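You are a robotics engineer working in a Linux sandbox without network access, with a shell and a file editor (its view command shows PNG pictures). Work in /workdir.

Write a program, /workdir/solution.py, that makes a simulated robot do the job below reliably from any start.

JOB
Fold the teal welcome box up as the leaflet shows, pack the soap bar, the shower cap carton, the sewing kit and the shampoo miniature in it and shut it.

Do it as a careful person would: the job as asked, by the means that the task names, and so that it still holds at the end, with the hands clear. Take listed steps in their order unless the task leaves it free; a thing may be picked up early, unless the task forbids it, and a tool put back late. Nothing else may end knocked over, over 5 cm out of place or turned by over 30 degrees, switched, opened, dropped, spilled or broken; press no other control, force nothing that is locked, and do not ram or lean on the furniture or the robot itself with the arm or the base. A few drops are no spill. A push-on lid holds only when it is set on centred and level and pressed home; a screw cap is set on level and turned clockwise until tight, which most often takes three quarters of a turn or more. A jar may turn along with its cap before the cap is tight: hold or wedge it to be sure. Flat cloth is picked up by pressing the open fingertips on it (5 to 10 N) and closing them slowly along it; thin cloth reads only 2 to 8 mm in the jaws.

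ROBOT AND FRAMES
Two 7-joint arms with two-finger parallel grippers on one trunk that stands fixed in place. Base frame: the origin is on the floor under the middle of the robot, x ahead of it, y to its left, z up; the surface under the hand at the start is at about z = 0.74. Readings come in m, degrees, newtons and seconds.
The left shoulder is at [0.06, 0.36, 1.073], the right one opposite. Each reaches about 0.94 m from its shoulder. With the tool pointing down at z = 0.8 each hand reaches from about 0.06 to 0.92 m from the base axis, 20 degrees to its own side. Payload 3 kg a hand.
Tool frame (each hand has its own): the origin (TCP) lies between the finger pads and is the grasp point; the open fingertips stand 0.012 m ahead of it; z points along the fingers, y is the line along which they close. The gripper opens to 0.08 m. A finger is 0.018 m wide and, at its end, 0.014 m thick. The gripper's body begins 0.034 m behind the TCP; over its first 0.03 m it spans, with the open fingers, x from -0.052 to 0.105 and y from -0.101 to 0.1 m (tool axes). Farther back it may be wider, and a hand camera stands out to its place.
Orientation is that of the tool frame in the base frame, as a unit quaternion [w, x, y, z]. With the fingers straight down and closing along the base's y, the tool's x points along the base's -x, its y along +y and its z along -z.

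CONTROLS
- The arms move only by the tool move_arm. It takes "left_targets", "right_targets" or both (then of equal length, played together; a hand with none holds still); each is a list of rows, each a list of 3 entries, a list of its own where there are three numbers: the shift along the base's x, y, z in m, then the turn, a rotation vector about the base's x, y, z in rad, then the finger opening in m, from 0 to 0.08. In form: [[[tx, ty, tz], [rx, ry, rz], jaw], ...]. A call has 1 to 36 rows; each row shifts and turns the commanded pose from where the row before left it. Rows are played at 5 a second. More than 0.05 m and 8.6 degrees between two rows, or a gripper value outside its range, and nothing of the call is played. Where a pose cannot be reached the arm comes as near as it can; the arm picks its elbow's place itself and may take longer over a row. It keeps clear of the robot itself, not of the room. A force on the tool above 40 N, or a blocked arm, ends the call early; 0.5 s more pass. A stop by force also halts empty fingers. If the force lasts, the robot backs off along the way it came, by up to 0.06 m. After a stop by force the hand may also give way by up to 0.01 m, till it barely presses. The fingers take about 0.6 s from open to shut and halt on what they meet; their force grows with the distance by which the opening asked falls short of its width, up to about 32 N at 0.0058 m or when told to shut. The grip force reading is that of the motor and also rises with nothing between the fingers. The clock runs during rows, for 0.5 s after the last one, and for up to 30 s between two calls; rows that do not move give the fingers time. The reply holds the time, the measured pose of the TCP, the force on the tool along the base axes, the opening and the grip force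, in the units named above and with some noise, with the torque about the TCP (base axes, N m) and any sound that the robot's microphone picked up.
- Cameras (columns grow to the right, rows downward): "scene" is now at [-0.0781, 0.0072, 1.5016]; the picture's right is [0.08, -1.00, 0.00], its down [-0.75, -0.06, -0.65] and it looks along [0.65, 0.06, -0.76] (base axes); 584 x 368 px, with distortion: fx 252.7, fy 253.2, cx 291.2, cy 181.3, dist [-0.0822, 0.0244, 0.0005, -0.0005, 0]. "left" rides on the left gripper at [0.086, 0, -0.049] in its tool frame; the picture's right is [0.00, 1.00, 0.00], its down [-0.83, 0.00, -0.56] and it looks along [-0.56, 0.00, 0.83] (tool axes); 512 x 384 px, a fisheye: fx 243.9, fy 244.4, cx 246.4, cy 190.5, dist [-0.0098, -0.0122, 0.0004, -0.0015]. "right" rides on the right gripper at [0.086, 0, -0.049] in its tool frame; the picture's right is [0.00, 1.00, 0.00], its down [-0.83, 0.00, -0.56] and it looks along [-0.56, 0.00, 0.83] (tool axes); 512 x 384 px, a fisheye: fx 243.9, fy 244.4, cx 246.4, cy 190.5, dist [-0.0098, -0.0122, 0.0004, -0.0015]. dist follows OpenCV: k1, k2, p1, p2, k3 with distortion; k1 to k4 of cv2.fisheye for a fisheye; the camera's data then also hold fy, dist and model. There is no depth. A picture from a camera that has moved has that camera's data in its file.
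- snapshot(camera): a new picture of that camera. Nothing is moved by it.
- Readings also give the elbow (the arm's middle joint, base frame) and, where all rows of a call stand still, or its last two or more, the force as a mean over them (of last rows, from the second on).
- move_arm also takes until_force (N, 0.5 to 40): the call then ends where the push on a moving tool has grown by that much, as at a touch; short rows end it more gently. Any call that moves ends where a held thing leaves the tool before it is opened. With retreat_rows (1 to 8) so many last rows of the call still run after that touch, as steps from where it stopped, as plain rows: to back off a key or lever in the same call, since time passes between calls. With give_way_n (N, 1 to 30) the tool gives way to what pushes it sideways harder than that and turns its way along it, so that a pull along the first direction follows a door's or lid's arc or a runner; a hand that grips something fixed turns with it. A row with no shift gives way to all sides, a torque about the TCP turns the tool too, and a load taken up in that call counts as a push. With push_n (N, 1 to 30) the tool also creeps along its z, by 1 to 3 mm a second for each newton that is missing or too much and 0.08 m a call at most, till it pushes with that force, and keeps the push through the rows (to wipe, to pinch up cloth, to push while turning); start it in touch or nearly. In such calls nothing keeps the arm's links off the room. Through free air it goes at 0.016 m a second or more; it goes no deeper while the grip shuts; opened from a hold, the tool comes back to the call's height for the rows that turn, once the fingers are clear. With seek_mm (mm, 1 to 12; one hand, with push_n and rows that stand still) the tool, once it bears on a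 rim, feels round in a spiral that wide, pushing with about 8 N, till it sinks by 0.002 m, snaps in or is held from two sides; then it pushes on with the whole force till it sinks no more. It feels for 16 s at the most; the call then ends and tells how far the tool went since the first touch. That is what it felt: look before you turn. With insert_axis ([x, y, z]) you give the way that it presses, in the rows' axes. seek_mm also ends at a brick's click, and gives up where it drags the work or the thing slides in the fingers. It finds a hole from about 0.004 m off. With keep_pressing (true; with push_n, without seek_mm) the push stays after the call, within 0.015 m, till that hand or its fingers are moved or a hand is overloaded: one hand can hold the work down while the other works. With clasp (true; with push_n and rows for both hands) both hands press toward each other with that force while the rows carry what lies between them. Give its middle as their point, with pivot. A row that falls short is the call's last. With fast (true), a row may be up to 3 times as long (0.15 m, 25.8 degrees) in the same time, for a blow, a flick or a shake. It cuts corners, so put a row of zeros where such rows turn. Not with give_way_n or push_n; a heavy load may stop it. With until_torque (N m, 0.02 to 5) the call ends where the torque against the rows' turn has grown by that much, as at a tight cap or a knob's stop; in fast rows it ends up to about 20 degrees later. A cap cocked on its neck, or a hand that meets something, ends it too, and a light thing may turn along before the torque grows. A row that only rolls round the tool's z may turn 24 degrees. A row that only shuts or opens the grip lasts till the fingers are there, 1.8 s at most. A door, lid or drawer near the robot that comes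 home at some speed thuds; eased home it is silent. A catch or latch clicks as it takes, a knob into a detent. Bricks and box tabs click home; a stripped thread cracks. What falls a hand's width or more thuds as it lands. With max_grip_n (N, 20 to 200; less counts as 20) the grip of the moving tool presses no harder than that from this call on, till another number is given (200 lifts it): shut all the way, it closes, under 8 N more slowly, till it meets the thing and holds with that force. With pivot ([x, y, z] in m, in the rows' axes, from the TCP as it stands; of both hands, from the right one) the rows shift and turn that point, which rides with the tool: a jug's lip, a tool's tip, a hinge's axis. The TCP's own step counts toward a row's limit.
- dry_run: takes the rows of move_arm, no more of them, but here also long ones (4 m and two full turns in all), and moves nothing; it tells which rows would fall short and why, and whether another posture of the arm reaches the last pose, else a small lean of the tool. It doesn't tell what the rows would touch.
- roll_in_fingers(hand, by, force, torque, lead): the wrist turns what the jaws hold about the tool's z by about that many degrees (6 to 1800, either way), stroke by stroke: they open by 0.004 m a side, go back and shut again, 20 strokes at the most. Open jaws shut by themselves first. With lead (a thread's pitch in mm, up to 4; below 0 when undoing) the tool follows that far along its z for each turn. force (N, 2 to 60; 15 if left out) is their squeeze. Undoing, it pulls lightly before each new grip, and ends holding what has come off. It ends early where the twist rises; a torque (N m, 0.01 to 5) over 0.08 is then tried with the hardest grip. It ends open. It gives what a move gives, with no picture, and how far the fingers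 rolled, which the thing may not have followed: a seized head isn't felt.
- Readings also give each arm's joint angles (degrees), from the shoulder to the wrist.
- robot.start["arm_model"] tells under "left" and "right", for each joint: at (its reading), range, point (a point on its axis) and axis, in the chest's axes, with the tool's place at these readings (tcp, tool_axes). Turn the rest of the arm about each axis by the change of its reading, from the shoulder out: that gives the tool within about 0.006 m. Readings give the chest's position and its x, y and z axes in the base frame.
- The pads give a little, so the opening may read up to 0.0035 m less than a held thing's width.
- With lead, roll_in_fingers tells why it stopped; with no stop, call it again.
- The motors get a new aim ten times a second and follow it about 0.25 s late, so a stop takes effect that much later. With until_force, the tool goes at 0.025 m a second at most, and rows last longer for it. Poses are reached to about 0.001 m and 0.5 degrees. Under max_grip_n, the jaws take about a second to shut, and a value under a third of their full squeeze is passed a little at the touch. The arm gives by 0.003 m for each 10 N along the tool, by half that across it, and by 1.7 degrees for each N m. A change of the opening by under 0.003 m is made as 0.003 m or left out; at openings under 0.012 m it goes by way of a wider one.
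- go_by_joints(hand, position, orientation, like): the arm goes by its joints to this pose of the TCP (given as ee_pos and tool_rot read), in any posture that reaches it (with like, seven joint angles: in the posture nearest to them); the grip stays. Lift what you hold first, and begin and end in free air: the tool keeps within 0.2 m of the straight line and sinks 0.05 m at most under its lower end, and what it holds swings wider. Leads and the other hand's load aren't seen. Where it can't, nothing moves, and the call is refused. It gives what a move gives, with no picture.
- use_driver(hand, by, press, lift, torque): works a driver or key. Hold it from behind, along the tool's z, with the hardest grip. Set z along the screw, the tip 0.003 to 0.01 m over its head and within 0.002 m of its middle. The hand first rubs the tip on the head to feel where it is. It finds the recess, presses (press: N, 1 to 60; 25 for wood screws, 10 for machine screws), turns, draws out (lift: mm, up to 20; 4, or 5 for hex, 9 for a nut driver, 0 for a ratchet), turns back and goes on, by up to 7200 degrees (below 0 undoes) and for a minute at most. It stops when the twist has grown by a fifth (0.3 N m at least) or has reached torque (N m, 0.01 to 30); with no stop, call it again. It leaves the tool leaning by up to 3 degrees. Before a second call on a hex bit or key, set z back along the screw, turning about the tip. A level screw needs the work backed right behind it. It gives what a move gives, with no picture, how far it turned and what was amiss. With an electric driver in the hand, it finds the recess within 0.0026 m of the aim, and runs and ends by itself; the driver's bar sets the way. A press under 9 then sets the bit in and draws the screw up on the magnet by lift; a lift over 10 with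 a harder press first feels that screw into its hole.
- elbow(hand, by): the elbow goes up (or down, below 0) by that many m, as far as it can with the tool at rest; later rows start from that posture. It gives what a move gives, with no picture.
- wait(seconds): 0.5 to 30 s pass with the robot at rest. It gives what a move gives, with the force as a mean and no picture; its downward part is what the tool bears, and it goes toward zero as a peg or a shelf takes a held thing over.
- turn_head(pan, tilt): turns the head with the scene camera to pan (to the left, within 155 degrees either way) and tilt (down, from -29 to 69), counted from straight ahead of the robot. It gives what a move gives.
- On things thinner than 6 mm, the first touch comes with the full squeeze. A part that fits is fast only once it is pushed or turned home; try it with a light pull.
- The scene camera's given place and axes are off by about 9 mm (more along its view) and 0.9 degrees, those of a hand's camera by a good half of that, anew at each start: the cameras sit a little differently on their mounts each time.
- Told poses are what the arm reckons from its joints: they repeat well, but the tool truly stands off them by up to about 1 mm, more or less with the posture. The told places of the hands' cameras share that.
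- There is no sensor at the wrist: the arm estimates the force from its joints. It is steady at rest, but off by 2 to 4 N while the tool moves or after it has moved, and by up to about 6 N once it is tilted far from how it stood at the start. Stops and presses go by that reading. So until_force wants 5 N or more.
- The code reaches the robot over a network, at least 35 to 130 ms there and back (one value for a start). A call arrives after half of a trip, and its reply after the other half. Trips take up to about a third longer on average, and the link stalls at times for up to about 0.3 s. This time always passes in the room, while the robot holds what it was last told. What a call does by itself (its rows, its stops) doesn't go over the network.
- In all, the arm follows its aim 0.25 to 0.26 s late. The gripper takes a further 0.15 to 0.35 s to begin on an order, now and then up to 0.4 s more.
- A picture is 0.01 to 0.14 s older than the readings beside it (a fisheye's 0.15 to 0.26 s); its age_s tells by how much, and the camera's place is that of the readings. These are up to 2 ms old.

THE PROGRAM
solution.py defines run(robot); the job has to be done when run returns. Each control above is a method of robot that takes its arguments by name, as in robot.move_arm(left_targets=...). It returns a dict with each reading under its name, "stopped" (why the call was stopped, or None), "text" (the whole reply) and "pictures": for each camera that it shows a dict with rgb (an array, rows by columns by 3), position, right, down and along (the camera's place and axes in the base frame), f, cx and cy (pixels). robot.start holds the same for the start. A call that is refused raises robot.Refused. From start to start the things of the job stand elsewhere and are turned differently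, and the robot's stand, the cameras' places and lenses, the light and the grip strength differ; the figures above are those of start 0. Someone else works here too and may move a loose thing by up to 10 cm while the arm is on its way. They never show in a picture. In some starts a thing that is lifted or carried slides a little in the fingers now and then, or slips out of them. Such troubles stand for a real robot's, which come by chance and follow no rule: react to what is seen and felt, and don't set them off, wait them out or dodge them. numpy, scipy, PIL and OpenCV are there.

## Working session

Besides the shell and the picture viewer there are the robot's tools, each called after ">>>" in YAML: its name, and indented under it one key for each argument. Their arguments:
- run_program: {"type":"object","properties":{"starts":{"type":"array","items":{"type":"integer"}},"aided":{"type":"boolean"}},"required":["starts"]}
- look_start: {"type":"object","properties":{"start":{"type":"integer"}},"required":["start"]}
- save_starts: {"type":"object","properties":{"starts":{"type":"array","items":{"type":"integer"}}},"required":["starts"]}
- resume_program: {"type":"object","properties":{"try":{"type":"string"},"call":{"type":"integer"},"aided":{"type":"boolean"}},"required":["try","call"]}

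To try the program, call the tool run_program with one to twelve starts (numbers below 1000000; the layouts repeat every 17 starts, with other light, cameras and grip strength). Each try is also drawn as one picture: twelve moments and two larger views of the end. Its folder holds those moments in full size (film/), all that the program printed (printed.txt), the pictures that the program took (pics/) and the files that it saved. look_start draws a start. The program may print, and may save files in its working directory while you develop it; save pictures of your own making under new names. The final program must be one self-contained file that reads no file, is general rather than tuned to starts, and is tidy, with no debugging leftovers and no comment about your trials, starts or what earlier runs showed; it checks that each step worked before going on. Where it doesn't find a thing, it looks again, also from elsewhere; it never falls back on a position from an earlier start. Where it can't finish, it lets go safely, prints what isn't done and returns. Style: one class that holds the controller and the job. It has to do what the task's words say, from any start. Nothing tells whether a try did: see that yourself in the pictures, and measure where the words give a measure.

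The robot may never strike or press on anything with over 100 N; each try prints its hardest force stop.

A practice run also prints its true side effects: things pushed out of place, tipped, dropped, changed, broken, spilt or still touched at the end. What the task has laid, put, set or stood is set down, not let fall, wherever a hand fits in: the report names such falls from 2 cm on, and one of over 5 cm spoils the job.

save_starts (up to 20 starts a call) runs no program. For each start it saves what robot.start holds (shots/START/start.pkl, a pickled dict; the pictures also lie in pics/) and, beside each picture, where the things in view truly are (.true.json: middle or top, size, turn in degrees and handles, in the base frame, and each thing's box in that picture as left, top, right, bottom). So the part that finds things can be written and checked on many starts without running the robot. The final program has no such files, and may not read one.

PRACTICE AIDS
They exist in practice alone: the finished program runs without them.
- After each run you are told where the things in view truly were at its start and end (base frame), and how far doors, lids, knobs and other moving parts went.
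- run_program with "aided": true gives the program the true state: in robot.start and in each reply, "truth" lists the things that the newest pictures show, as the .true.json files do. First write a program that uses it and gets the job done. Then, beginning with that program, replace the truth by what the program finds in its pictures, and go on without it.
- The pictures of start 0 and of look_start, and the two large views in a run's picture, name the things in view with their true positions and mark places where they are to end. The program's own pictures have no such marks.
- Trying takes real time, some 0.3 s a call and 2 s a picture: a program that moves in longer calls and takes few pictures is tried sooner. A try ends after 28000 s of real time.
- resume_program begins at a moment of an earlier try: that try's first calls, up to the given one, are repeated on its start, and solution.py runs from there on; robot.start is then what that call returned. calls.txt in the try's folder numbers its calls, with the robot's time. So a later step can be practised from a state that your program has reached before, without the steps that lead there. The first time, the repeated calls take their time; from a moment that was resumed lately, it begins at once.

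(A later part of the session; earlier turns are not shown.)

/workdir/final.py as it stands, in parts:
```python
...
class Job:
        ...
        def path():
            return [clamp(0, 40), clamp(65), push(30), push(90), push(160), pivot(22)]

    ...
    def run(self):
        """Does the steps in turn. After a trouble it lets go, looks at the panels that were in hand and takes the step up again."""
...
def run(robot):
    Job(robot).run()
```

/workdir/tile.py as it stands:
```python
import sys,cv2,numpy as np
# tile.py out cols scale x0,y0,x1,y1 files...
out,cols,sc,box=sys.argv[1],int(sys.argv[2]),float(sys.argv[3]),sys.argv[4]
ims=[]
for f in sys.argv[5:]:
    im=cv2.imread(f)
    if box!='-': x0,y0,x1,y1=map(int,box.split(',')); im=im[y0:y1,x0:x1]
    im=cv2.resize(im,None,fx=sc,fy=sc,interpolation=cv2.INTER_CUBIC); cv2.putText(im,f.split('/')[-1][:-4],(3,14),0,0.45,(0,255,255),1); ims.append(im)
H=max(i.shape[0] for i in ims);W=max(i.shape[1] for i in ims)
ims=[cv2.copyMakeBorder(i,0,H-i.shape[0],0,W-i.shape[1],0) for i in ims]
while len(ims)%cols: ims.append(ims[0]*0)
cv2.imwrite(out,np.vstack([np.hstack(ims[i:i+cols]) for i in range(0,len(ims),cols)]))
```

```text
truly, at the start (base frame, m): teal welcome box middle [0.417, -0.292, 0.741], turned -151.0 degrees; soap bar middle [0.509, 0.055, 0.752], turned 101.0 degrees; teal welcome box inside top [0.418, -0.294, 0.743], turned -151.0 degrees; shower cap carton middle [0.496, 0.148, 0.752], turned 92.0 degrees; sewing kit middle [0.592, 0.066, 0.752], turned 94.0 degrees; shampoo miniature middle [0.581, 0.157, 0.752], turned 103.0 degrees; amenity tray middle [0.545, 0.106, 0.745], turned 97.0 degrees; teal welcome box left side middle [0.519, -0.235, 0.741], turned to 0.0 degrees (shut 90.0, open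 0.0); teal welcome box left front ear middle [0.48, -0.164, 0.741], turned to -0.0 degrees (shut 90.0, open 0.0); teal welcome box front wall middle [0.378, -0.222, 0.741], turned to -0.0 degrees (shut 90.0, open 0.0); teal welcome box wall top middle [0.367, -0.202, 0.741], turned to 0.0 degrees (shut 90.0, open 0.0); teal welcome box left back ear middle [0.558, -0.304, 0.741], turned to 0.0 degrees (shut 90.0, open 0.0); teal welcome box back wall middle [0.456, -0.362, 0.741], turned to -0.0 degrees (shut 90.0, open 0.0); teal welcome box inner wall middle [0.355, -0.181, 0.741], turned to 0.0 degrees (shut 90.0, open 0.0); teal welcome box left lid wing middle [0.587, -0.377, 0.741], turned to 0.0 degrees (shut 90.0, open 0.0); teal welcome box lid middle [0.492, -0.427, 0.741], turned to -0.0 degrees (shut 90.0, open 0.0)
truly, at the end (base frame, m): teal welcome box middle [0.5, -0.181, 0.741], turned -159.0 degrees; teal welcome box inside top [0.501, -0.183, 0.743], turned -159.0 degrees; teal welcome box back wall middle [0.521, -0.237, 0.762], turned to 86.9 degrees (shut 90.0, open 0.0); teal welcome box right side middle [0.41, -0.215, 0.762], turned to 90.6 degrees (shut 90.0, open 0.0); teal welcome box lid middle [0.503, -0.188, 0.782], turned to 93.1 degrees (shut 90.0, open 0.0); teal welcome box wall top middle [0.48, -0.129, 0.783], turned to 88.6 degrees (shut 90.0, open 0.0); teal welcome box lid flap middle [0.483, -0.136, 0.766], turned to 84.6 degrees (shut 90.0, open 0.0); teal welcome box left lid wing middle [0.586, -0.154, 0.768], turned to 95.5 degrees (shut 90.0, open 0.0); teal welcome box inner wall middle [0.481, -0.132, 0.763], turned to 92.0 degrees (shut 90.0, open 0.0); teal welcome box front wall middle [0.479, -0.126, 0.762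], turned to 89.4 degrees (shut 90.0, open 0.0); teal welcome box left side middle [0.59, -0.147, 0.762], turned to 90.4 degrees (shut 90.0, open 0.0); plant bay light switch middle [0.81, -0.755, 1.084], turned to 18.0 degrees (shut 0.0, open 18.0)
truly, parts that move: teal welcome box left side turns from 90 (shut) to 0 (open) degrees: 0 at the start, 0 to 153.9 on the way, 90.4 at the end; teal welcome box left front ear turns from 90 (shut) to 0 (open) degrees: -0 at the start, -57.3 to 146.2 on the way, 89.5 at the end; teal welcome box front wall turns from 90 (shut) to 0 (open) degrees: -0 at the start, -0.4 to 90.9 on the way, 89.4 at the end; teal welcome box wall top turns from 90 (shut) to 0 (open) degrees: 0 at the start, -0.2 to 98.5 on the way, 88.6 at the end; teal welcome box left back ear turns from 90 (shut) to 0 (open) degrees: 0 at the start, -57.3 to 142.7 on the way, 89.3 at the end; teal welcome box back wall turns from 90 (shut) to 0 (open) degrees: -0 at the start, -0.1 to 90.6 on the way, 86.9 at the end; teal welcome box inner wall turns from 90 (shut) to 0 (open) degrees: 0 at the start, -1.5 to 108.5 on the way, 92 at the end; teal welcome box left lid wing turns from 90 (shut) to 0 (open) degrees: 0 at the start, 0 to 161.9 on the way, 95.5 at the end
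The left side: the edge slipped off the pad.
The front wall: the edge slipped off the pad.
The lid flap: the edge slipped off the pad.
The box is folded, packed and shut.

start 204: the program ran to its end; ended at 1554 s after 901 calls; force stops 1, the hardest at 40 N; side effects: none; picture: runs/095_start204/film.png
truly, at the start (base frame, m): teal welcome box middle [0.593, -0.138, 0.741], turned 149.0 degrees; soap bar middle [0.491, 0.291, 0.752], turned 42.0 degrees; teal welcome box inside top [0.592, -0.14, 0.743], turned 149.0 degrees; shower cap carton middle [0.565, 0.35, 0.752], turned 33.0 degrees; sewing kit middle [0.543, 0.226, 0.752], turned 35.0 degrees; shampoo miniature middle [0.616, 0.282, 0.752], turned 44.0 degrees; amenity tray middle [0.554, 0.287, 0.745], turned 38.0 degrees; teal welcome box left side middle [0.693, -0.199, 0.741], turned to 0.0 degrees (shut 90.0, open 0.0); teal welcome box back wall middle [0.552, -0.207, 0.741], turned to -0.0 degrees (shut 90.0, open 0.0); teal welcome box left back ear middle [0.652, -0.266, 0.741], turned to 0.0 degrees (shut 90.0, open 0.0); teal welcome box front wall middle [0.634, -0.07, 0.741], turned to -0.0 degrees (shut 90.0, open 0.0); teal welcome box left front ear middle [0.735, -0.129, 0.741], turned to -0.0 degrees (shut 90.0, open 0.0); teal welcome box wall top middle [0.646, -0.05, 0.741], turned to 0.0 degrees (shut 90.0, open 0.0); teal welcome box lid middle [0.513, -0.271, 0.741], turned to -0.0 degrees (shut 90.0, open 0.0); teal welcome box inner wall middle [0.658, -0.03, 0.741], turned to 0.0 degrees (shut 90.0, open 0.0); teal welcome box left lid wing middle [0.603, -0.328, 0.741], turned to 0.0 degrees (shut 90.0, open 0.0)
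truly, at the end (base frame, m): teal welcome box middle [0.52, -0.206, 0.741], turned -160.0 degrees; teal welcome box inside top [0.521, -0.207, 0.743], turned -160.0 degrees; amenity tray middle [0.554, 0.287, 0.745], turned 38.0 degrees; teal welcome box back wall middle [0.541, -0.262, 0.762], turned to 86.9 degrees (shut 90.0, open 0.0); teal welcome box right lid wing middle [0.437, -0.242, 0.768], turned to 95.5 degrees (shut 90.0, open 0.0); teal welcome box right side middle [0.43, -0.239, 0.762], turned to 90.4 degrees (shut 90.0, open 0.0); teal welcome box lid middle [0.523, -0.213, 0.782], turned to 93.1 degrees (shut 90.0, open 0.0); teal welcome box wall top middle [0.501, -0.153, 0.783], turned to 89.2 degrees (shut 90.0, open 0.0); teal welcome box lid flap middle [0.504, -0.161, 0.766], turned to 84.5 degrees (shut 90.0, open 0.0); teal welcome box inner wall middle [0.502, -0.156, 0.762], turned to 91.4 degrees (shut 90.0, open 0.0); teal welcome box left lid wing middle [0.607, -0.179, 0.768], turned to 95.2 degrees (shut 90.0, open 0.0); teal welcome box front wall middle [0.5, -0.15, 0.762], turned to 89.4 degrees (shut 90.0, open 0.0); teal welcome box left side middle [0.611, -0.173, 0.762], turned to 90.4 degrees (shut 90.0, open 0.0)
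truly, parts that move: teal welcome box left side turns from 90 (shut) to 0 (open) degrees: 0 at the start, 0 to 152.5 on the way, 90.4 at the end; teal welcome box back wall turns from 90 (shut) to 0 (open) degrees: -0 at the start, -0.3 to 90.6 on the way, 86.9 at the end; teal welcome box left back ear turns from 90 (shut) to 0 (open) degrees: 0 at the start, -52.3 to 145.5 on the way, 89.3 at the end; teal welcome box front wall turns from 90 (shut) to 0 (open) degrees: -0 at the start, -0 to 91 on the way, 89.4 at the end; teal welcome box left front ear turns from 90 (shut) to 0 (open) degrees: -0 at the start, -52.3 to 144.4 on the way, 89.5 at the end; teal welcome box wall top turns from 90 (shut) to 0 (open) degrees: 0 at the start, -0.2 to 98.3 on the way, 89.2 at the end; teal welcome box lid turns from 90 (shut) to 0 (open) degrees: -0 at the start, -0 to 93.2 on the way, 93.1 at the end; teal welcome box inner wall turns from 90 (shut) to 0 (open) degrees: 0 at the start, 0 to 109.8 on the way, 91.4 at the end
The right side: the edge slipped off the pad.
The left side: the edge slipped off the pad.
The right lid wing: the edge slipped off the pad.
The lid flap: the edge slipped off the pad.
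The box is folded, packed and shut.

start 205: the program ran to its end; ended at 1510 s after 840 calls; force stops 0; side effects: none; picture: runs/095_start205/film.png
truly, at the start (base frame, m): teal welcome box middle [0.646, -0.239, 0.741], turned 21.0 degrees; soap bar middle [0.66, 0.212, 0.752], turned 107.0 degrees; teal welcome box inside top [0.646, -0.238, 0.743], turned 21.0 degrees; shower cap carton middle [0.639, 0.303, 0.752], turned 98.0 degrees; sewing kit middle [0.742, 0.231, 0.752], turned 100.0 degrees; shampoo miniature middle [0.722, 0.321, 0.752], turned 109.0 degrees; teal welcome box back wall middle [0.618, -0.165, 0.741], turned to -0.0 degrees (shut 90.0, open 0.0); teal welcome box right back ear middle [0.727, -0.124, 0.741], turned to 0.0 degrees (shut 90.0, open 0.0); teal welcome box lid middle [0.591, -0.095, 0.741], turned to -0.0 degrees (shut 90.0, open 0.0); teal welcome box right side middle [0.756, -0.198, 0.741], turned to 0.0 degrees (shut 90.0, open 0.0); teal welcome box right lid wing middle [0.69, -0.055, 0.741], turned to 0.0 degrees (shut 90.0, open 0.0); teal welcome box front wall middle [0.675, -0.314, 0.741], turned to -0.0 degrees (shut 90.0, open 0.0); teal welcome box left back ear middle [0.509, -0.207, 0.741], turned to 0.0 degrees (shut 90.0, open 0.0); teal welcome box lid flap middle [0.566, -0.03, 0.741], turned to -0.0 degrees (shut 90.0, open 0.0); teal welcome box left side middle [0.537, -0.281, 0.741], turned to 0.0 degrees (shut 90.0, open 0.0); teal welcome box left lid wing middle [0.49, -0.131, 0.741], turned to 0.0 degrees (shut 90.0, open 0.0)
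truly, at the end (base frame, m): teal welcome box middle [0.527, -0.179, 0.741], turned -161.0 degrees; teal welcome box inside top [0.527, -0.181, 0.743], turned -161.0 degrees; teal welcome box back wall middle [0.547, -0.236, 0.762], turned to 86.9 degrees (shut 90.0, open 0.0); teal welcome box right side middle [0.436, -0.211, 0.762], turned to 91.0 degrees (shut 90.0, open 0.0); teal welcome box lid middle [0.529, -0.186, 0.782], turned to 93.1 degrees (shut 90.0, open 0.0); amenity tray middle [0.691, 0.267, 0.745], turned 103.0 degrees; teal welcome box wall top middle [0.508, -0.126, 0.783], turned to 89.7 degrees (shut 90.0, open 0.0); teal welcome box lid flap middle [0.511, -0.134, 0.766], turned to 84.5 degrees (shut 90.0, open 0.0); teal welcome box inner wall middle [0.509, -0.129, 0.762], turned to 90.9 degrees (shut 90.0, open 0.0); teal welcome box left lid wing middle [0.613, -0.154, 0.768], turned to 96.4 degrees (shut 90.0, open 0.0); teal welcome box front wall middle [0.507, -0.123, 0.762], turned to 89.4 degrees (shut 90.0, open 0.0)
truly, parts that move: teal welcome box back wall turns from 90 (shut) to 0 (open) degrees: -0 at the start, -0.2 to 90.6 on the way, 86.9 at the end; teal welcome box right back ear turns from 90 (shut) to 0 (open) degrees: 0 at the start, -56.7 to 146.9 on the way, 89.4 at the end; teal welcome box lid turns from 90 (shut) to 0 (open) degrees: -0 at the start, -0 to 93.2 on the way, 93.1 at the end; teal welcome box right side turns from 90 (shut) to 0 (open) degrees: 0 at the start, 0 to 153.8 on the way, 91 at the end; teal welcome box right lid wing turns from 90 (shut) to 0 (open) degrees: 0 at the start, 0 to 163.9 on the way, 96.8 at the end; teal welcome box front wall turns from 90 (shut) to 0 (open) degrees: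 -0 at the start, -0 to 90.9 on the way, 89.4 at the end; teal welcome box left back ear turns from 90 (shut) to 0 (open) degrees: 0 at the start, -60 to 143.2 on the way, 89.3 at the end; teal welcome box lid flap turns from 90 (shut) to 0 (open) degrees: -0 at the start, -0 to 97.5 on the way, 84.5 at the end
The left side: the edge slipped off the pad.
The box is folded, packed and shut.

start 206: the program ran to its end; ended at 1674 s after 921 calls; force stops 2, the hardest at 40 N; side effects: none; picture: runs/095_start206/film.png
truly, at the start (base frame, m): teal welcome box middle [0.547, -0.031, 0.741], turned -132.0 degrees; soap bar middle [0.717, 0.282, 0.752], turned -128.0 degrees; teal welcome box inside top [0.548, -0.032, 0.743], turned -132.0 degrees; shower cap carton middle [0.654, 0.212, 0.752], turned -137.0 degrees; sewing kit middle [0.654, 0.338, 0.752], turned -135.0 degrees; shampoo miniature middle [0.592, 0.27, 0.752], turned -126.0 degrees; teal welcome box lid middle [0.661, -0.135, 0.741], turned to -0.0 degrees (shut 90.0, open 0.0); teal welcome box lid flap middle [0.713, -0.182, 0.741], turned to -0.0 degrees (shut 90.0, open 0.0); teal welcome box back wall middle [0.606, -0.085, 0.741], turned to -0.0 degrees (shut 90.0, open 0.0); teal welcome box right lid wing middle [0.591, -0.216, 0.741], turned to 0.0 degrees (shut 90.0, open 0.0); teal welcome box left lid wing middle [0.735, -0.057, 0.741], turned to 0.0 degrees (shut 90.0, open 0.0); teal welcome box right back ear middle [0.527, -0.171, 0.741], turned to 0.0 degrees (shut 90.0, open 0.0); teal welcome box left back ear middle [0.684, 0.002, 0.741], turned to 0.0 degrees (shut 90.0, open 0.0); teal welcome box right side middle [0.468, -0.118, 0.741],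 turned to 0.0 degrees (shut 90.0, open 0.0); teal welcome box left side middle [0.626, 0.056, 0.741], turned to 0.0 degrees (shut 90.0, open 0.0); box leaflet middle [0.956, -0.153, 0.873], turned -88.0 degrees
truly, at the end (base frame, m): teal welcome box middle [0.537, -0.174, 0.741], turned -159.0 degrees; teal welcome box inside top [0.537, -0.175, 0.743], turned -159.0 degrees; teal welcome box back wall middle [0.558, -0.23, 0.762], turned to 86.9 degrees (shut 90.0, open 0.0); teal welcome box right side middle [0.446, -0.208, 0.762], turned to 90.6 degrees (shut 90.0, open 0.0); amenity tray middle [0.654, 0.276, 0.745], turned -132.0 degrees; teal welcome box lid middle [0.539, -0.18, 0.782], turned to 93.2 degrees (shut 90.0, open 0.0); teal welcome box wall top middle [0.517, -0.121, 0.783], turned to 89.3 degrees (shut 90.0, open 0.0); teal welcome box lid flap middle [0.519, -0.129, 0.766], turned to 84.5 degrees (shut 90.0, open 0.0); teal welcome box inner wall middle [0.518, -0.124, 0.762], turned to 91.4 degrees (shut 90.0, open 0.0)
truly, parts that move: teal welcome box lid turns from 90 (shut) to 0 (open) degrees: -0 at the start, -0 to 93.3 on the way, 93.2 at the end; teal welcome box lid flap turns from 90 (shut) to 0 (open) degrees: -0 at the start, -0 to 100.1 on the way, 84.5 at the end; teal welcome box back wall turns from 90 (shut) to 0 (open) degrees: -0 at the start, -0.1 to 90.6 on the way, 86.9 at the end; teal welcome box right lid wing turns from 90 (shut) to 0 (open) degrees: 0 at the start, 0 to 163.8 on the way, 96.7 at the end; teal welcome box left lid wing turns from 90 (shut) to 0 (open) degrees: 0 at the start, 0 to 164.2 on the way, 96.9 at the end; teal welcome box right back ear turns from 90 (shut) to 0 (open) degrees: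 0 at the start, -61.7 to 142 on the way, 89.3 at the end; teal welcome box left back ear turns from 90 (shut) to 0 (open) degrees: 0 at the start, -75.4 to 144.4 on the way, 89.3 at the end; teal welcome box right side turns from 90 (shut) to 0 (open) degrees: 0 at the start, 0 to 155.2 on the way, 90.6 at the end
The right side: the right hand was stopped.
The left side: the left hand was stopped.
The sewing kit: it is not where it was.
The box is folded, packed and shut.

start 207: the program ran to its end; ended at 1619 s after 915 calls; force stops 1, the hardest at 40 N; side effects: none; picture: runs/095_start207/film.png
truly, at the start (base frame, m): teal welcome box middle [0.417, -0.181, 0.741], turned 89.0 degrees; soap bar middle [0.442, 0.247, 0.752], turned 32.0 degrees; teal welcome box inside top [0.416, -0.181, 0.743], turned 89.0 degrees; shower cap carton middle [0.525, 0.292, 0.752], turned 23.0 degrees; sewing kit middle [0.483, 0.173, 0.752], turned 25.0 degrees; shampoo miniature middle [0.564, 0.217, 0.752], turned 34.0 degrees; amenity tray middle [0.504, 0.232, 0.745], turned 28.0 degrees; box leaflet middle [0.847, -0.099, 0.873], turned -100.0 degrees; teal welcome box inner wall middle [0.544, -0.184, 0.741], turned to 0.0 degrees (shut 90.0, open 0.0); teal welcome box wall top middle [0.521, -0.183, 0.741], turned to 0.0 degrees (shut 90.0, open 0.0); teal welcome box front wall middle [0.497, -0.183, 0.741], turned to 0.0 degrees (shut 90.0, open 0.0); teal welcome box left front ear middle [0.497, -0.3, 0.741], turned to 0.0 degrees (shut 90.0, open 0.0); teal welcome box right front ear middle [0.501, -0.066, 0.741], turned to 0.0 degrees (shut 90.0, open 0.0); teal welcome box left side middle [0.415, -0.298, 0.741], turned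 to -0.0 degrees (shut 90.0, open 0.0); teal welcome box right side middle [0.42, -0.064, 0.741], turned to -0.0 degrees (shut 90.0, open 0.0); teal welcome box back wall middle [0.338, -0.18, 0.741], turned to 0.0 degrees (shut 90.0, open 0.0)
truly, at the end (base frame, m): teal welcome box middle [0.499, -0.177, 0.741], turned -160.0 degrees; teal welcome box inside top [0.5, -0.178, 0.743], turned -160.0 degrees; teal welcome box back wall middle [0.52, -0.233, 0.762], turned to 86.9 degrees (shut 90.0, open 0.0); amenity tray middle [0.504, 0.232, 0.745], turned 28.0 degrees; teal welcome box right side middle [0.409, -0.21, 0.762], turned to 90.7 degrees (shut 90.0, open 0.0); teal welcome box lid middle [0.502, -0.183, 0.782], turned to 93.1 degrees (shut 90.0, open 0.0); plant bay light switch middle [0.81, -0.655, 1.084], turned to 18.0 degrees (shut 0.0, open 18.0); teal welcome box wall top middle [0.48, -0.124, 0.783], turned to 88.9 degrees (shut 90.0, open 0.0); teal welcome box lid flap middle [0.483, -0.131, 0.766], turned to 84.6 degrees (shut 90.0, open 0.0); teal welcome box inner wall middle [0.481, -0.127, 0.763], turned to 91.7 degrees (shut 90.0, open 0.0); teal welcome box front wall middle [0.479, -0.121, 0.762], turned to 89.4 degrees (shut 90.0, open 0.0); teal welcome box left side middle [0.59, -0.144, 0.762], turned to 90.1 degrees (shut 90.0, open 0.0)
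truly, parts that move: teal welcome box inner wall turns from 90 (shut) to 0 (open) degrees: 0 at the start, -1 to 109.3 on the way, 91.7 at the end; teal welcome box wall top turns from 90 (shut) to 0 (open) degrees: 0 at the start, -0.2 to 98.5 on the way, 88.9 at the end; teal welcome box front wall turns from 90 (shut) to 0 (open) degrees: 0 at the start, 0 to 90.7 on the way, 89.4 at the end; teal welcome box left front ear turns from 90 (shut) to 0 (open) degrees: 0 at the start, -59.6 to 143.5 on the way, 89.5 at the end; teal welcome box right front ear turns from 90 (shut) to 0 (open) degrees: 0 at the start, -52 to 146.7 on the way, 89.5 at the end; teal welcome box left side turns from 90 (shut) to 0 (open) degrees: -0 at the start, -0 to 154.6 on the way, 90.1 at the end; teal welcome box right side turns from 90 (shut) to 0 (open) degrees: -0 at the start, -0 to 152.4 on the way, 90.7 at the end; teal welcome box back wall turns from 90 (shut) to 0 (open) degrees: 0 at the start, -0.4 to 90.6 on the way, 86.9 at the end
The right side: the edge slipped off the pad.
The left side: the edge slipped off the pad.
The right lid wing: the right hand was stopped.
The lid flap: the edge slipped off the pad.
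The box is folded, packed and shut.

start 208: the program ran to its end; ended at 1533 s after 820 calls; force stops 0; side effects: none; picture: runs/095_start208/film.png
truly, at the start (base frame, m): teal welcome box middle [0.496, -0.241, 0.741], turned -175.0 degrees; soap bar middle [0.632, 0.102, 0.752], turned 163.0 degrees; teal welcome box inside top [0.496, -0.242, 0.743], turned -175.0 degrees; shower cap carton middle [0.544, 0.136, 0.752], turned 154.0 degrees; sewing kit middle [0.662, 0.181, 0.752], turned 156.0 degrees; shampoo miniature middle [0.576, 0.214, 0.752], turned 165.0 degrees; amenity tray middle [0.604, 0.158, 0.745], turned 159.0 degrees; teal welcome box left side middle [0.612, -0.23, 0.741], turned to 0.0 degrees (shut 90.0, open 0.0); teal welcome box left back ear middle [0.619, -0.309, 0.741], turned to 0.0 degrees (shut 90.0, open 0.0); teal welcome box left front ear middle [0.604, -0.149, 0.741], turned to -0.0 degrees (shut 90.0, open 0.0); box leaflet middle [0.91, -0.265, 0.873], turned -88.0 degrees; teal welcome box left lid wing middle [0.617, -0.387, 0.741], turned to 0.0 degrees (shut 90.0, open 0.0); teal welcome box back wall middle [0.503, -0.32, 0.741], turned to -0.0 degrees (shut 90.0, open 0.0); teal welcome box front wall middle [0.488, -0.161, 0.741], turned to -0.0 degrees (shut 90.0, open 0.0); teal welcome box wall top middle [0.486, -0.137, 0.741], turned to 0.0 degrees (shut 90.0, open 0.0); teal welcome box inner wall middle [0.484, -0.114, 0.741], turned to 0.0 degrees (shut 90.0, open 0.0)
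truly, at the end (base frame, m): teal welcome box middle [0.539, -0.171, 0.741], turned -159.0 degrees; teal welcome box inside top [0.54, -0.173, 0.743], turned -159.0 degrees; teal welcome box back wall middle [0.56, -0.227, 0.762], turned to 86.9 degrees (shut 90.0, open 0.0); teal welcome box right side middle [0.449, -0.205, 0.762], turned to 90.7 degrees (shut 90.0, open 0.0); teal welcome box lid middle [0.541, -0.178, 0.782], turned to 93.1 degrees (shut 90.0, open 0.0); teal welcome box wall top middle [0.519, -0.119, 0.783], turned to 88.4 degrees (shut 90.0, open 0.0); teal welcome box lid flap middle [0.522, -0.126, 0.766], turned to 84.6 degrees (shut 90.0, open 0.0)
truly, parts that move: teal welcome box left side turns from 90 (shut) to 0 (open) degrees: 0 at the start, 0 to 153.9 on the way, 90.9 at the end; teal welcome box left back ear turns from 90 (shut) to 0 (open) degrees: 0 at the start, -57.1 to 144 on the way, 89.4 at the end; teal welcome box left front ear turns from 90 (shut) to 0 (open) degrees: -0 at the start, -57.2 to 148.1 on the way, 89.5 at the end; teal welcome box left lid wing turns from 90 (shut) to 0 (open) degrees: 0 at the start, 0 to 163.5 on the way, 96.6 at the end; teal welcome box back wall turns from 90 (shut) to 0 (open) degrees: -0 at the start, -0 to 90.6 on the way, 86.9 at the end; teal welcome box front wall turns from 90 (shut) to 0 (open) degrees: -0 at the start, -0 to 90.9 on the way, 89.4 at the end; teal welcome box wall top turns from 90 (shut) to 0 (open) degrees: 0 at the start, -0.2 to 98.4 on the way, 88.4 at the end; teal welcome box inner wall turns from 90 (shut) to 0 (open) degrees: 0 at the start, 0 to 109.2 on the way, 92.3 at the end
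The shower cap carton: it is not where it was.
The box is folded, packed and shut.

start 209: the program ran to its end; ended at 1637 s after 896 calls; force stops 0; side effects: none; picture: runs/095_start209/film.png
truly, at the start (base frame, m): teal welcome box middle [0.605, -0.351, 0.741], turned -9.0 degrees; soap bar middle [0.594, 0.169, 0.752], turned -49.0 degrees; teal welcome box inside top [0.605, -0.35, 0.743], turned -9.0 degrees; shower cap carton middle [0.651, 0.094, 0.752], turned -58.0 degrees; sewing kit middle [0.527, 0.118, 0.752], turned -56.0 degrees; shampoo miniature middle [0.582, 0.044, 0.752], turned -47.0 degrees; amenity tray middle [0.589, 0.106, 0.745], turned -53.0 degrees; teal welcome box left back ear middle [0.503, -0.254, 0.741], turned to 0.0 degrees (shut 90.0, open 0.0); teal welcome box back wall middle [0.618, -0.272, 0.741], turned to -0.0 degrees (shut 90.0, open 0.0); teal welcome box left side middle [0.489, -0.332, 0.741], turned to 0.0 degrees (shut 90.0, open 0.0); teal welcome box left lid wing middle [0.525, -0.179, 0.741], turned to 0.0 degrees (shut 90.0, open 0.0); teal welcome box lid middle [0.63, -0.199, 0.741], turned to -0.0 degrees (shut 90.0, open 0.0); teal welcome box left front ear middle [0.476, -0.413, 0.741], turned to -0.0 degrees (shut 90.0, open 0.0); teal welcome box lid flap middle [0.641, -0.13, 0.741], turned to -0.0 degrees (shut 90.0, open 0.0); teal welcome box front wall middle [0.592, -0.43, 0.741], turned to -0.0 degrees (shut 90.0, open 0.0); teal welcome box wall top middle [0.588, -0.453, 0.741], turned to 0.0 degrees (shut 90.0, open 0.0)
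truly, at the end (base frame, m): teal welcome box middle [0.531, -0.205, 0.741], turned -160.0 degrees; teal welcome box inside top [0.532, -0.207, 0.743], turned -160.0 degrees; teal welcome box back wall middle [0.552, -0.262, 0.762], turned to 86.9 degrees (shut 90.0, open 0.0); teal welcome box right side middle [0.441, -0.238, 0.762], turned to 91.5 degrees (shut 90.0, open 0.0); teal welcome box lid middle [0.533, -0.212, 0.782], turned to 93.1 degrees (shut 90.0, open 0.0); teal welcome box wall top middle [0.512, -0.153, 0.783], turned to 88.9 degrees (shut 90.0, open 0.0); teal welcome box lid flap middle [0.515, -0.16, 0.766], turned to 84.6 degrees (shut 90.0, open 0.0); teal welcome box inner wall middle [0.513, -0.156, 0.763], turned to 91.7 degrees (shut 90.0, open 0.0); teal welcome box front wall middle [0.511, -0.149, 0.762], turned to 89.4 degrees (shut 90.0, open 0.0); teal welcome box left lid wing middle [0.617, -0.179, 0.768], turned to 96.7 degrees (shut 90.0, open 0.0); teal welcome box left side middle [0.622, -0.172, 0.762], turned to 90.5 degrees (shut 90.0, open 0.0)
truly, parts that move: teal welcome box left back ear turns from 90 (shut) to 0 (open) degrees: 0 at the start, -59.3 to 142.6 on the way, 89.3 at the end; teal welcome box back wall turns from 90 (shut) to 0 (open) degrees: -0 at the start, -0.1 to 90.6 on the way, 86.9 at the end; teal welcome box left side turns from 90 (shut) to 0 (open) degrees: 0 at the start, 0 to 154.5 on the way, 90.5 at the end; teal welcome box left lid wing turns from 90 (shut) to 0 (open) degrees: 0 at the start, 0 to 163.9 on the way, 96.7 at the end; teal welcome box lid turns from 90 (shut) to 0 (open) degrees: -0 at the start, -0.1 to 93.2 on the way, 93.1 at the end; teal welcome box left front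 ear turns from 90 (shut) to 0 (open) degrees: -0 at the start, -59.4 to 141.2 on the way, 89.5 at the end; teal welcome box lid flap turns from 90 (shut) to 0 (open) degrees: -0 at the start, -0 to 99.7 on the way, 84.6 at the end; teal welcome box front wall turns from 90 (shut) to 0 (open) degrees: -0 at the start, -0 to 90.9 on the way, 89.4 at the end
The left side: the edge slipped off the pad.
The right lid wing: the edge slipped off the pad.
The lid flap: the edge slipped off the pad.
The box is folded, packed and shut.

start 210: the program ran to its end; ended at 1613 s after 912 calls; force stops 0; side effects: none; picture: runs/095_start210/film.png
truly, at the start (base frame, m): teal welcome box middle [0.572, -0.337, 0.741], turned -147.0 degrees; soap bar middle [0.609, 0.032, 0.752], turned -156.0 degrees; teal welcome box inside top [0.573, -0.338, 0.743], turned -147.0 degrees; shower cap carton middle [0.521, -0.001, 0.752], turned -165.0 degrees; sewing kit middle [0.58, 0.111, 0.752], turned -163.0 degrees; shampoo miniature middle [0.493, 0.08, 0.752], turned -154.0 degrees; teal welcome box right side middle [0.473, -0.4, 0.741], turned to 0.0 degrees (shut 90.0, open 0.0); teal welcome box right back ear middle [0.516, -0.466, 0.741], turned to 0.0 degrees (shut 90.0, open 0.0); teal welcome box back wall middle [0.615, -0.404, 0.741], turned to -0.0 degrees (shut 90.0, open 0.0); teal welcome box right front ear middle [0.43, -0.331, 0.741], turned to -0.0 degrees (shut 90.0, open 0.0); teal welcome box right lid wing middle [0.566, -0.527, 0.741], turned to 0.0 degrees (shut 90.0, open 0.0); teal welcome box front wall middle [0.529, -0.27, 0.741], turned to -0.0 degrees (shut 90.0, open 0.0); teal welcome box lid middle [0.655, -0.467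, 0.741], turned to -0.0 degrees (shut 90.0, open 0.0); teal welcome box wall top middle [0.516, -0.25, 0.741], turned to 0.0 degrees (shut 90.0, open 0.0); teal welcome box inner wall middle [0.503, -0.23, 0.741], turned to 0.0 degrees (shut 90.0, open 0.0); teal welcome box left side middle [0.671, -0.274, 0.741], turned to 0.0 degrees (shut 90.0, open 0.0)
truly, at the end (base frame, m): teal welcome box middle [0.519, -0.221, 0.741], turned -161.0 degrees; teal welcome box inside top [0.519, -0.223, 0.743], turned -161.0 degrees; teal welcome box back wall middle [0.539, -0.278, 0.762], turned to 86.9 degrees (shut 90.0, open 0.0); teal welcome box right lid wing middle [0.435, -0.256, 0.768], turned to 96.7 degrees (shut 90.0, open 0.0); teal welcome box right side middle [0.428, -0.254, 0.762], turned to 90.0 degrees (shut 90.0, open 0.0); teal welcome box lid middle [0.521, -0.228, 0.782], turned to 93.0 degrees (shut 90.0, open 0.0); teal welcome box wall top middle [0.5, -0.169, 0.783], turned to 88.5 degrees (shut 90.0, open 0.0); teal welcome box lid flap middle [0.503, -0.176, 0.766], turned to 84.7 degrees (shut 90.0, open 0.0); teal welcome box inner wall middle [0.501, -0.172, 0.763], turned to 92.1 degrees (shut 90.0, open 0.0); teal welcome box left lid wing middle [0.606, -0.196, 0.768], turned to 95.5 degrees (shut 90.0, open 0.0); teal welcome box front wall middle [0.499, -0.166, 0.762], turned to 89.3 degrees (shut 90.0, open 0.0); teal welcome box left side middle [0.61, -0.189, 0.762], turned to 90.1 degrees (shut 90.0, open 0.0)
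truly, parts that move: teal welcome box right side turns from 90 (shut) to 0 (open) degrees: 0 at the start, 0 to 155.4 on the way, 90 at the end; teal welcome box right back ear turns from 90 (shut) to 0 (open) degrees: 0 at the start, -62.3 to 142.6 on the way, 89.3 at the end; teal welcome box back wall turns from 90 (shut) to 0 (open) degrees: -0 at the start, -0.4 to 90.6 on the way, 86.9 at the end; teal welcome box right front ear turns from 90 (shut) to 0 (open) degrees: -0 at the start, -62.3 to 149.5 on the way, 89.5 at the end; teal welcome box right lid wing turns from 90 (shut) to 0 (open) degrees: 0 at the start, 0 to 163.6 on the way, 96.7 at the end; teal welcome box front wall turns from 90 (shut) to 0 (open) degrees: -0 at the start, -0 to 90.9 on the way, 89.3 at the end; teal welcome box lid turns from 90 (shut) to 0 (open) degrees: -0 at the start, -0 to 93.1 on the way, 93 at the end; teal welcome box wall top turns from 90 (shut) to 0 (open) degrees: 0 at the start, -0.2 to 98.7 on the way, 88.5 at the end
The right side: the edge slipped off the pad.
The left side: the edge slipped off the pad.
The lid flap: the edge slipped off the pad.
The lid flap: the edge slipped off the pad.
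The box is folded, packed and shut.

start 211: the program ran to its end; ended at 1585 s after 884 calls; force stops 0; side effects: none; picture: runs/095_start211/film.png
truly, at the start (base frame, m): teal welcome box middle [0.565, -0.285, 0.741], turned -159.0 degrees; soap bar middle [0.578, 0.155, 0.752], turned -54.0 degrees; teal welcome box inside top [0.565, -0.287, 0.743], turned -159.0 degrees; shower cap carton middle [0.628, 0.076, 0.752], turned -63.0 degrees; sewing kit middle [0.507, 0.111, 0.752], turned -61.0 degrees; shampoo miniature middle [0.555, 0.032, 0.752], turned -52.0 degrees; teal welcome box back wall middle [0.594, -0.359, 0.741], turned to -0.0 degrees (shut 90.0, open 0.0); amenity tray middle [0.566, 0.093, 0.745], turned -58.0 degrees; teal welcome box lid middle [0.621, -0.429, 0.741], turned to -0.0 degrees (shut 90.0, open 0.0); teal welcome box left back ear middle [0.702, -0.316, 0.741], turned to 0.0 degrees (shut 90.0, open 0.0); teal welcome box left lid wing middle [0.721, -0.392, 0.741], turned to 0.0 degrees (shut 90.0, open 0.0); teal welcome box left side middle [0.674, -0.243, 0.741], turned to 0.0 degrees (shut 90.0, open 0.0); teal welcome box right back ear middle [0.484, -0.401, 0.741], turned to 0.0 degrees (shut 90.0, open 0.0); teal welcome box right lid wing middle [0.522, -0.47, 0.741], turned to 0.0 degrees (shut 90.0, open 0.0); teal welcome box lid flap middle [0.646, -0.494, 0.741], turned to -0.0 degrees (shut 90.0, open 0.0); teal welcome box right side middle [0.456, -0.328, 0.741], turned to 0.0 degrees (shut 90.0, open 0.0)
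truly, at the end (base frame, m): teal welcome box middle [0.55, -0.206, 0.741], turned -160.0 degrees; teal welcome box inside top [0.551, -0.207, 0.743], turned -160.0 degrees; teal welcome box right lid wing middle [0.467, -0.24, 0.768], turned to 96.9 degrees (shut 90.0, open 0.0); teal welcome box right side middle [0.459, -0.238, 0.762], turned to 90.1 degrees (shut 90.0, open 0.0); teal welcome box back wall middle [0.57, -0.263, 0.762], turned to 86.9 degrees (shut 90.0, open 0.0); teal welcome box lid middle [0.552, -0.213, 0.782], turned to 93.1 degrees (shut 90.0, open 0.0); teal welcome box wall top middle [0.531, -0.153, 0.783], turned to 88.0 degrees (shut 90.0, open 0.0); teal welcome box lid flap middle [0.534, -0.16, 0.766], turned to 84.6 degrees (shut 90.0, open 0.0); teal welcome box inner wall middle [0.532, -0.156, 0.763], turned to 92.6 degrees (shut 90.0, open 0.0); teal welcome box front wall middle [0.53, -0.15, 0.762], turned to 89.3 degrees (shut 90.0, open 0.0); teal welcome box left lid wing middle [0.637, -0.18, 0.768], turned to 94.2 degrees (shut 90.0, open 0.0); teal welcome box left side middle [0.641, -0.174, 0.762], turned to 90.0 degrees (shut 90.0, open 0.0)
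truly, parts that move: teal welcome box back wall turns from 90 (shut) to 0 (open) degrees: -0 at the start, -0.3 to 90.6 on the way, 86.9 at the end; teal welcome box lid turns from 90 (shut) to 0 (open) degrees: -0 at the start, -0 to 93.1 on the way, 93.1 at the end; teal welcome box left back ear turns from 90 (shut) to 0 (open) degrees: 0 at the start, -40.4 to 143.5 on the way, 89.3 at the end; teal welcome box left lid wing turns from 90 (shut) to 0 (open) degrees: 0 at the start, 0 to 160.1 on the way, 94.2 at the end; teal welcome box left side turns from 90 (shut) to 0 (open) degrees: 0 at the start, 0 to 149.4 on the way, 90 at the end; teal welcome box right back ear turns from 90 (shut) to 0 (open) degrees: 0 at the start, -60 to 142.6 on the way, 89.3 at the end; teal welcome box right lid wing turns from 90 (shut) to 0 (open) degrees: 0 at the start, 0 to 164.1 on the way, 96.9 at the end; teal welcome box lid flap turns from 90 (shut) to 0 (open) degrees: -0 at the start, -0 to 97.7 on the way, 84.6 at the end
The left lid wing: the edge slipped off the pad.
The lid flap: the edge slipped off the pad.
The box is folded, packed and shut.
```

```bash
cd /workdir; python3 - <<'E'
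import glob,os,subprocess,shutil,cv2
fs=[];es=[]
for d in sorted(glob.glob('runs/095_start*')):
    L=sorted((int(os.path.basename(f).split('_')[0]),f) for f in glob.glob(d+'/pics/*_left.png'))
    k=max(i for i in range(len(L)-1) if 55<L[i+1][0]-L[i][0]<90)
    t='/tmp/s%s.png'%d[-3:]; shutil.copy(L[k-1][1],t); fs.append(t)
    F=sorted(glob.glob(d+'/film/*'))
    im=cv2.imread(d+'/film.png'); t='/tmp/e%s.png'%d[-3:]; cv2.imwrite(t,im[400:600,960:1280]); es.append(t)
    print(d[-3:],'looks after the swing',len(L)-1-k)
subprocess.run(['python3','tile.py','/tmp/all095.png','4','1.1','110,60,410,310']+fs)
subprocess.run(['python3','tile.py','/tmp/end095.png','4','1.1','-']+es)
E
cmp solution.py final.py && cmp solution.py runs/095_start200/solution.py && echo same; cat runs/095_start*/printed.txt | sed 's/.*: //' | sort | uniq -c; grep -l "slipped" runs/095_start*/printed.txt | wc -l
```

```text
200 looks after the swing 4
201 looks after the swing 4
202 looks after the swing 4
203 looks after the swing 4
204 looks after the swing 4
205 looks after the swing 4
206 looks after the swing 4
207 looks after the swing 4
208 looks after the swing 4
209 looks after the swing 4
210 looks after the swing 4
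211 looks after the swing 4
same
     12 The box is folded, packed and shut.
      2 it is not where it was.
     22 the edge slipped off the pad.
      1 the left hand was stopped.
      6 the right hand was stopped.
9
```

View /tmp/all095.png

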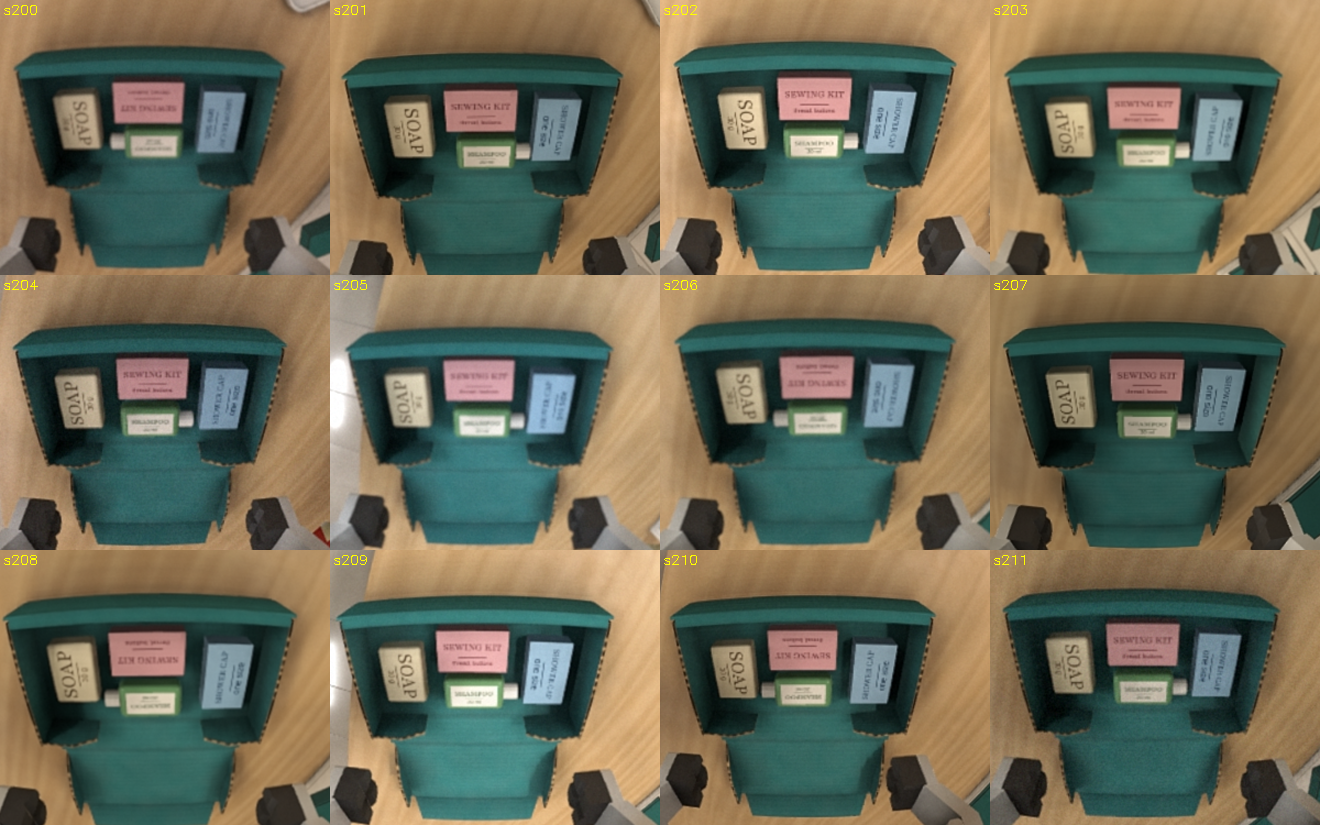

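View /tmp/end095.png

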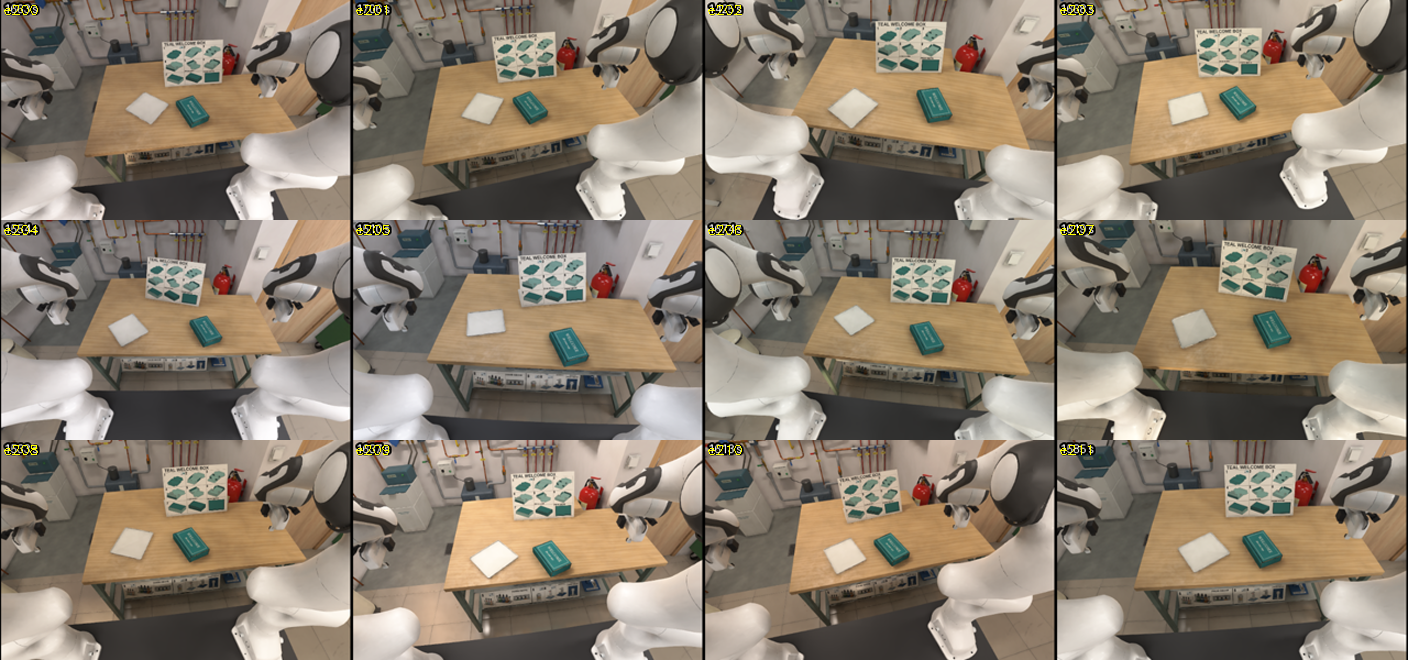

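```bash
cd /workdir && cmp solution.py sol_v10.py && echo same && python3 -c "import ast;ast.parse(open('solution.py').read());print('parses')" && wc -l solution.py && grep -nE "truth|open\(|pickle|imwrite|\.save\(|np\.load" solution.py; grep -nE "^class |^def |^import |^from " solution.py
```

```text
same
parses
1259 solution.py
5:import contextlib
6:import itertools
8:import cv2
9:import numpy as np
10:from scipy import ndimage
11:from scipy.spatial.transform import Rotation
35:def rot(axis, deg):
39:def sin(a):
43:def cos(a):
47:def ray(a):
51:def unit(v):
55:def wrap(a):
59:def mirrored(points):
63:def placed(points, poses):
70:def project(pic, points):
87:def sample(image, pixels):
91:def mounted(pic, error):
97:def filled(shape, outlines):
104:def coverage(weights, outlines):
111:def reported(name):
119:def climb(score, x, steps, rounds=4):
132:def cut_out():
153:def scans(names):
169:class Job:
1258:def run(robot):
```

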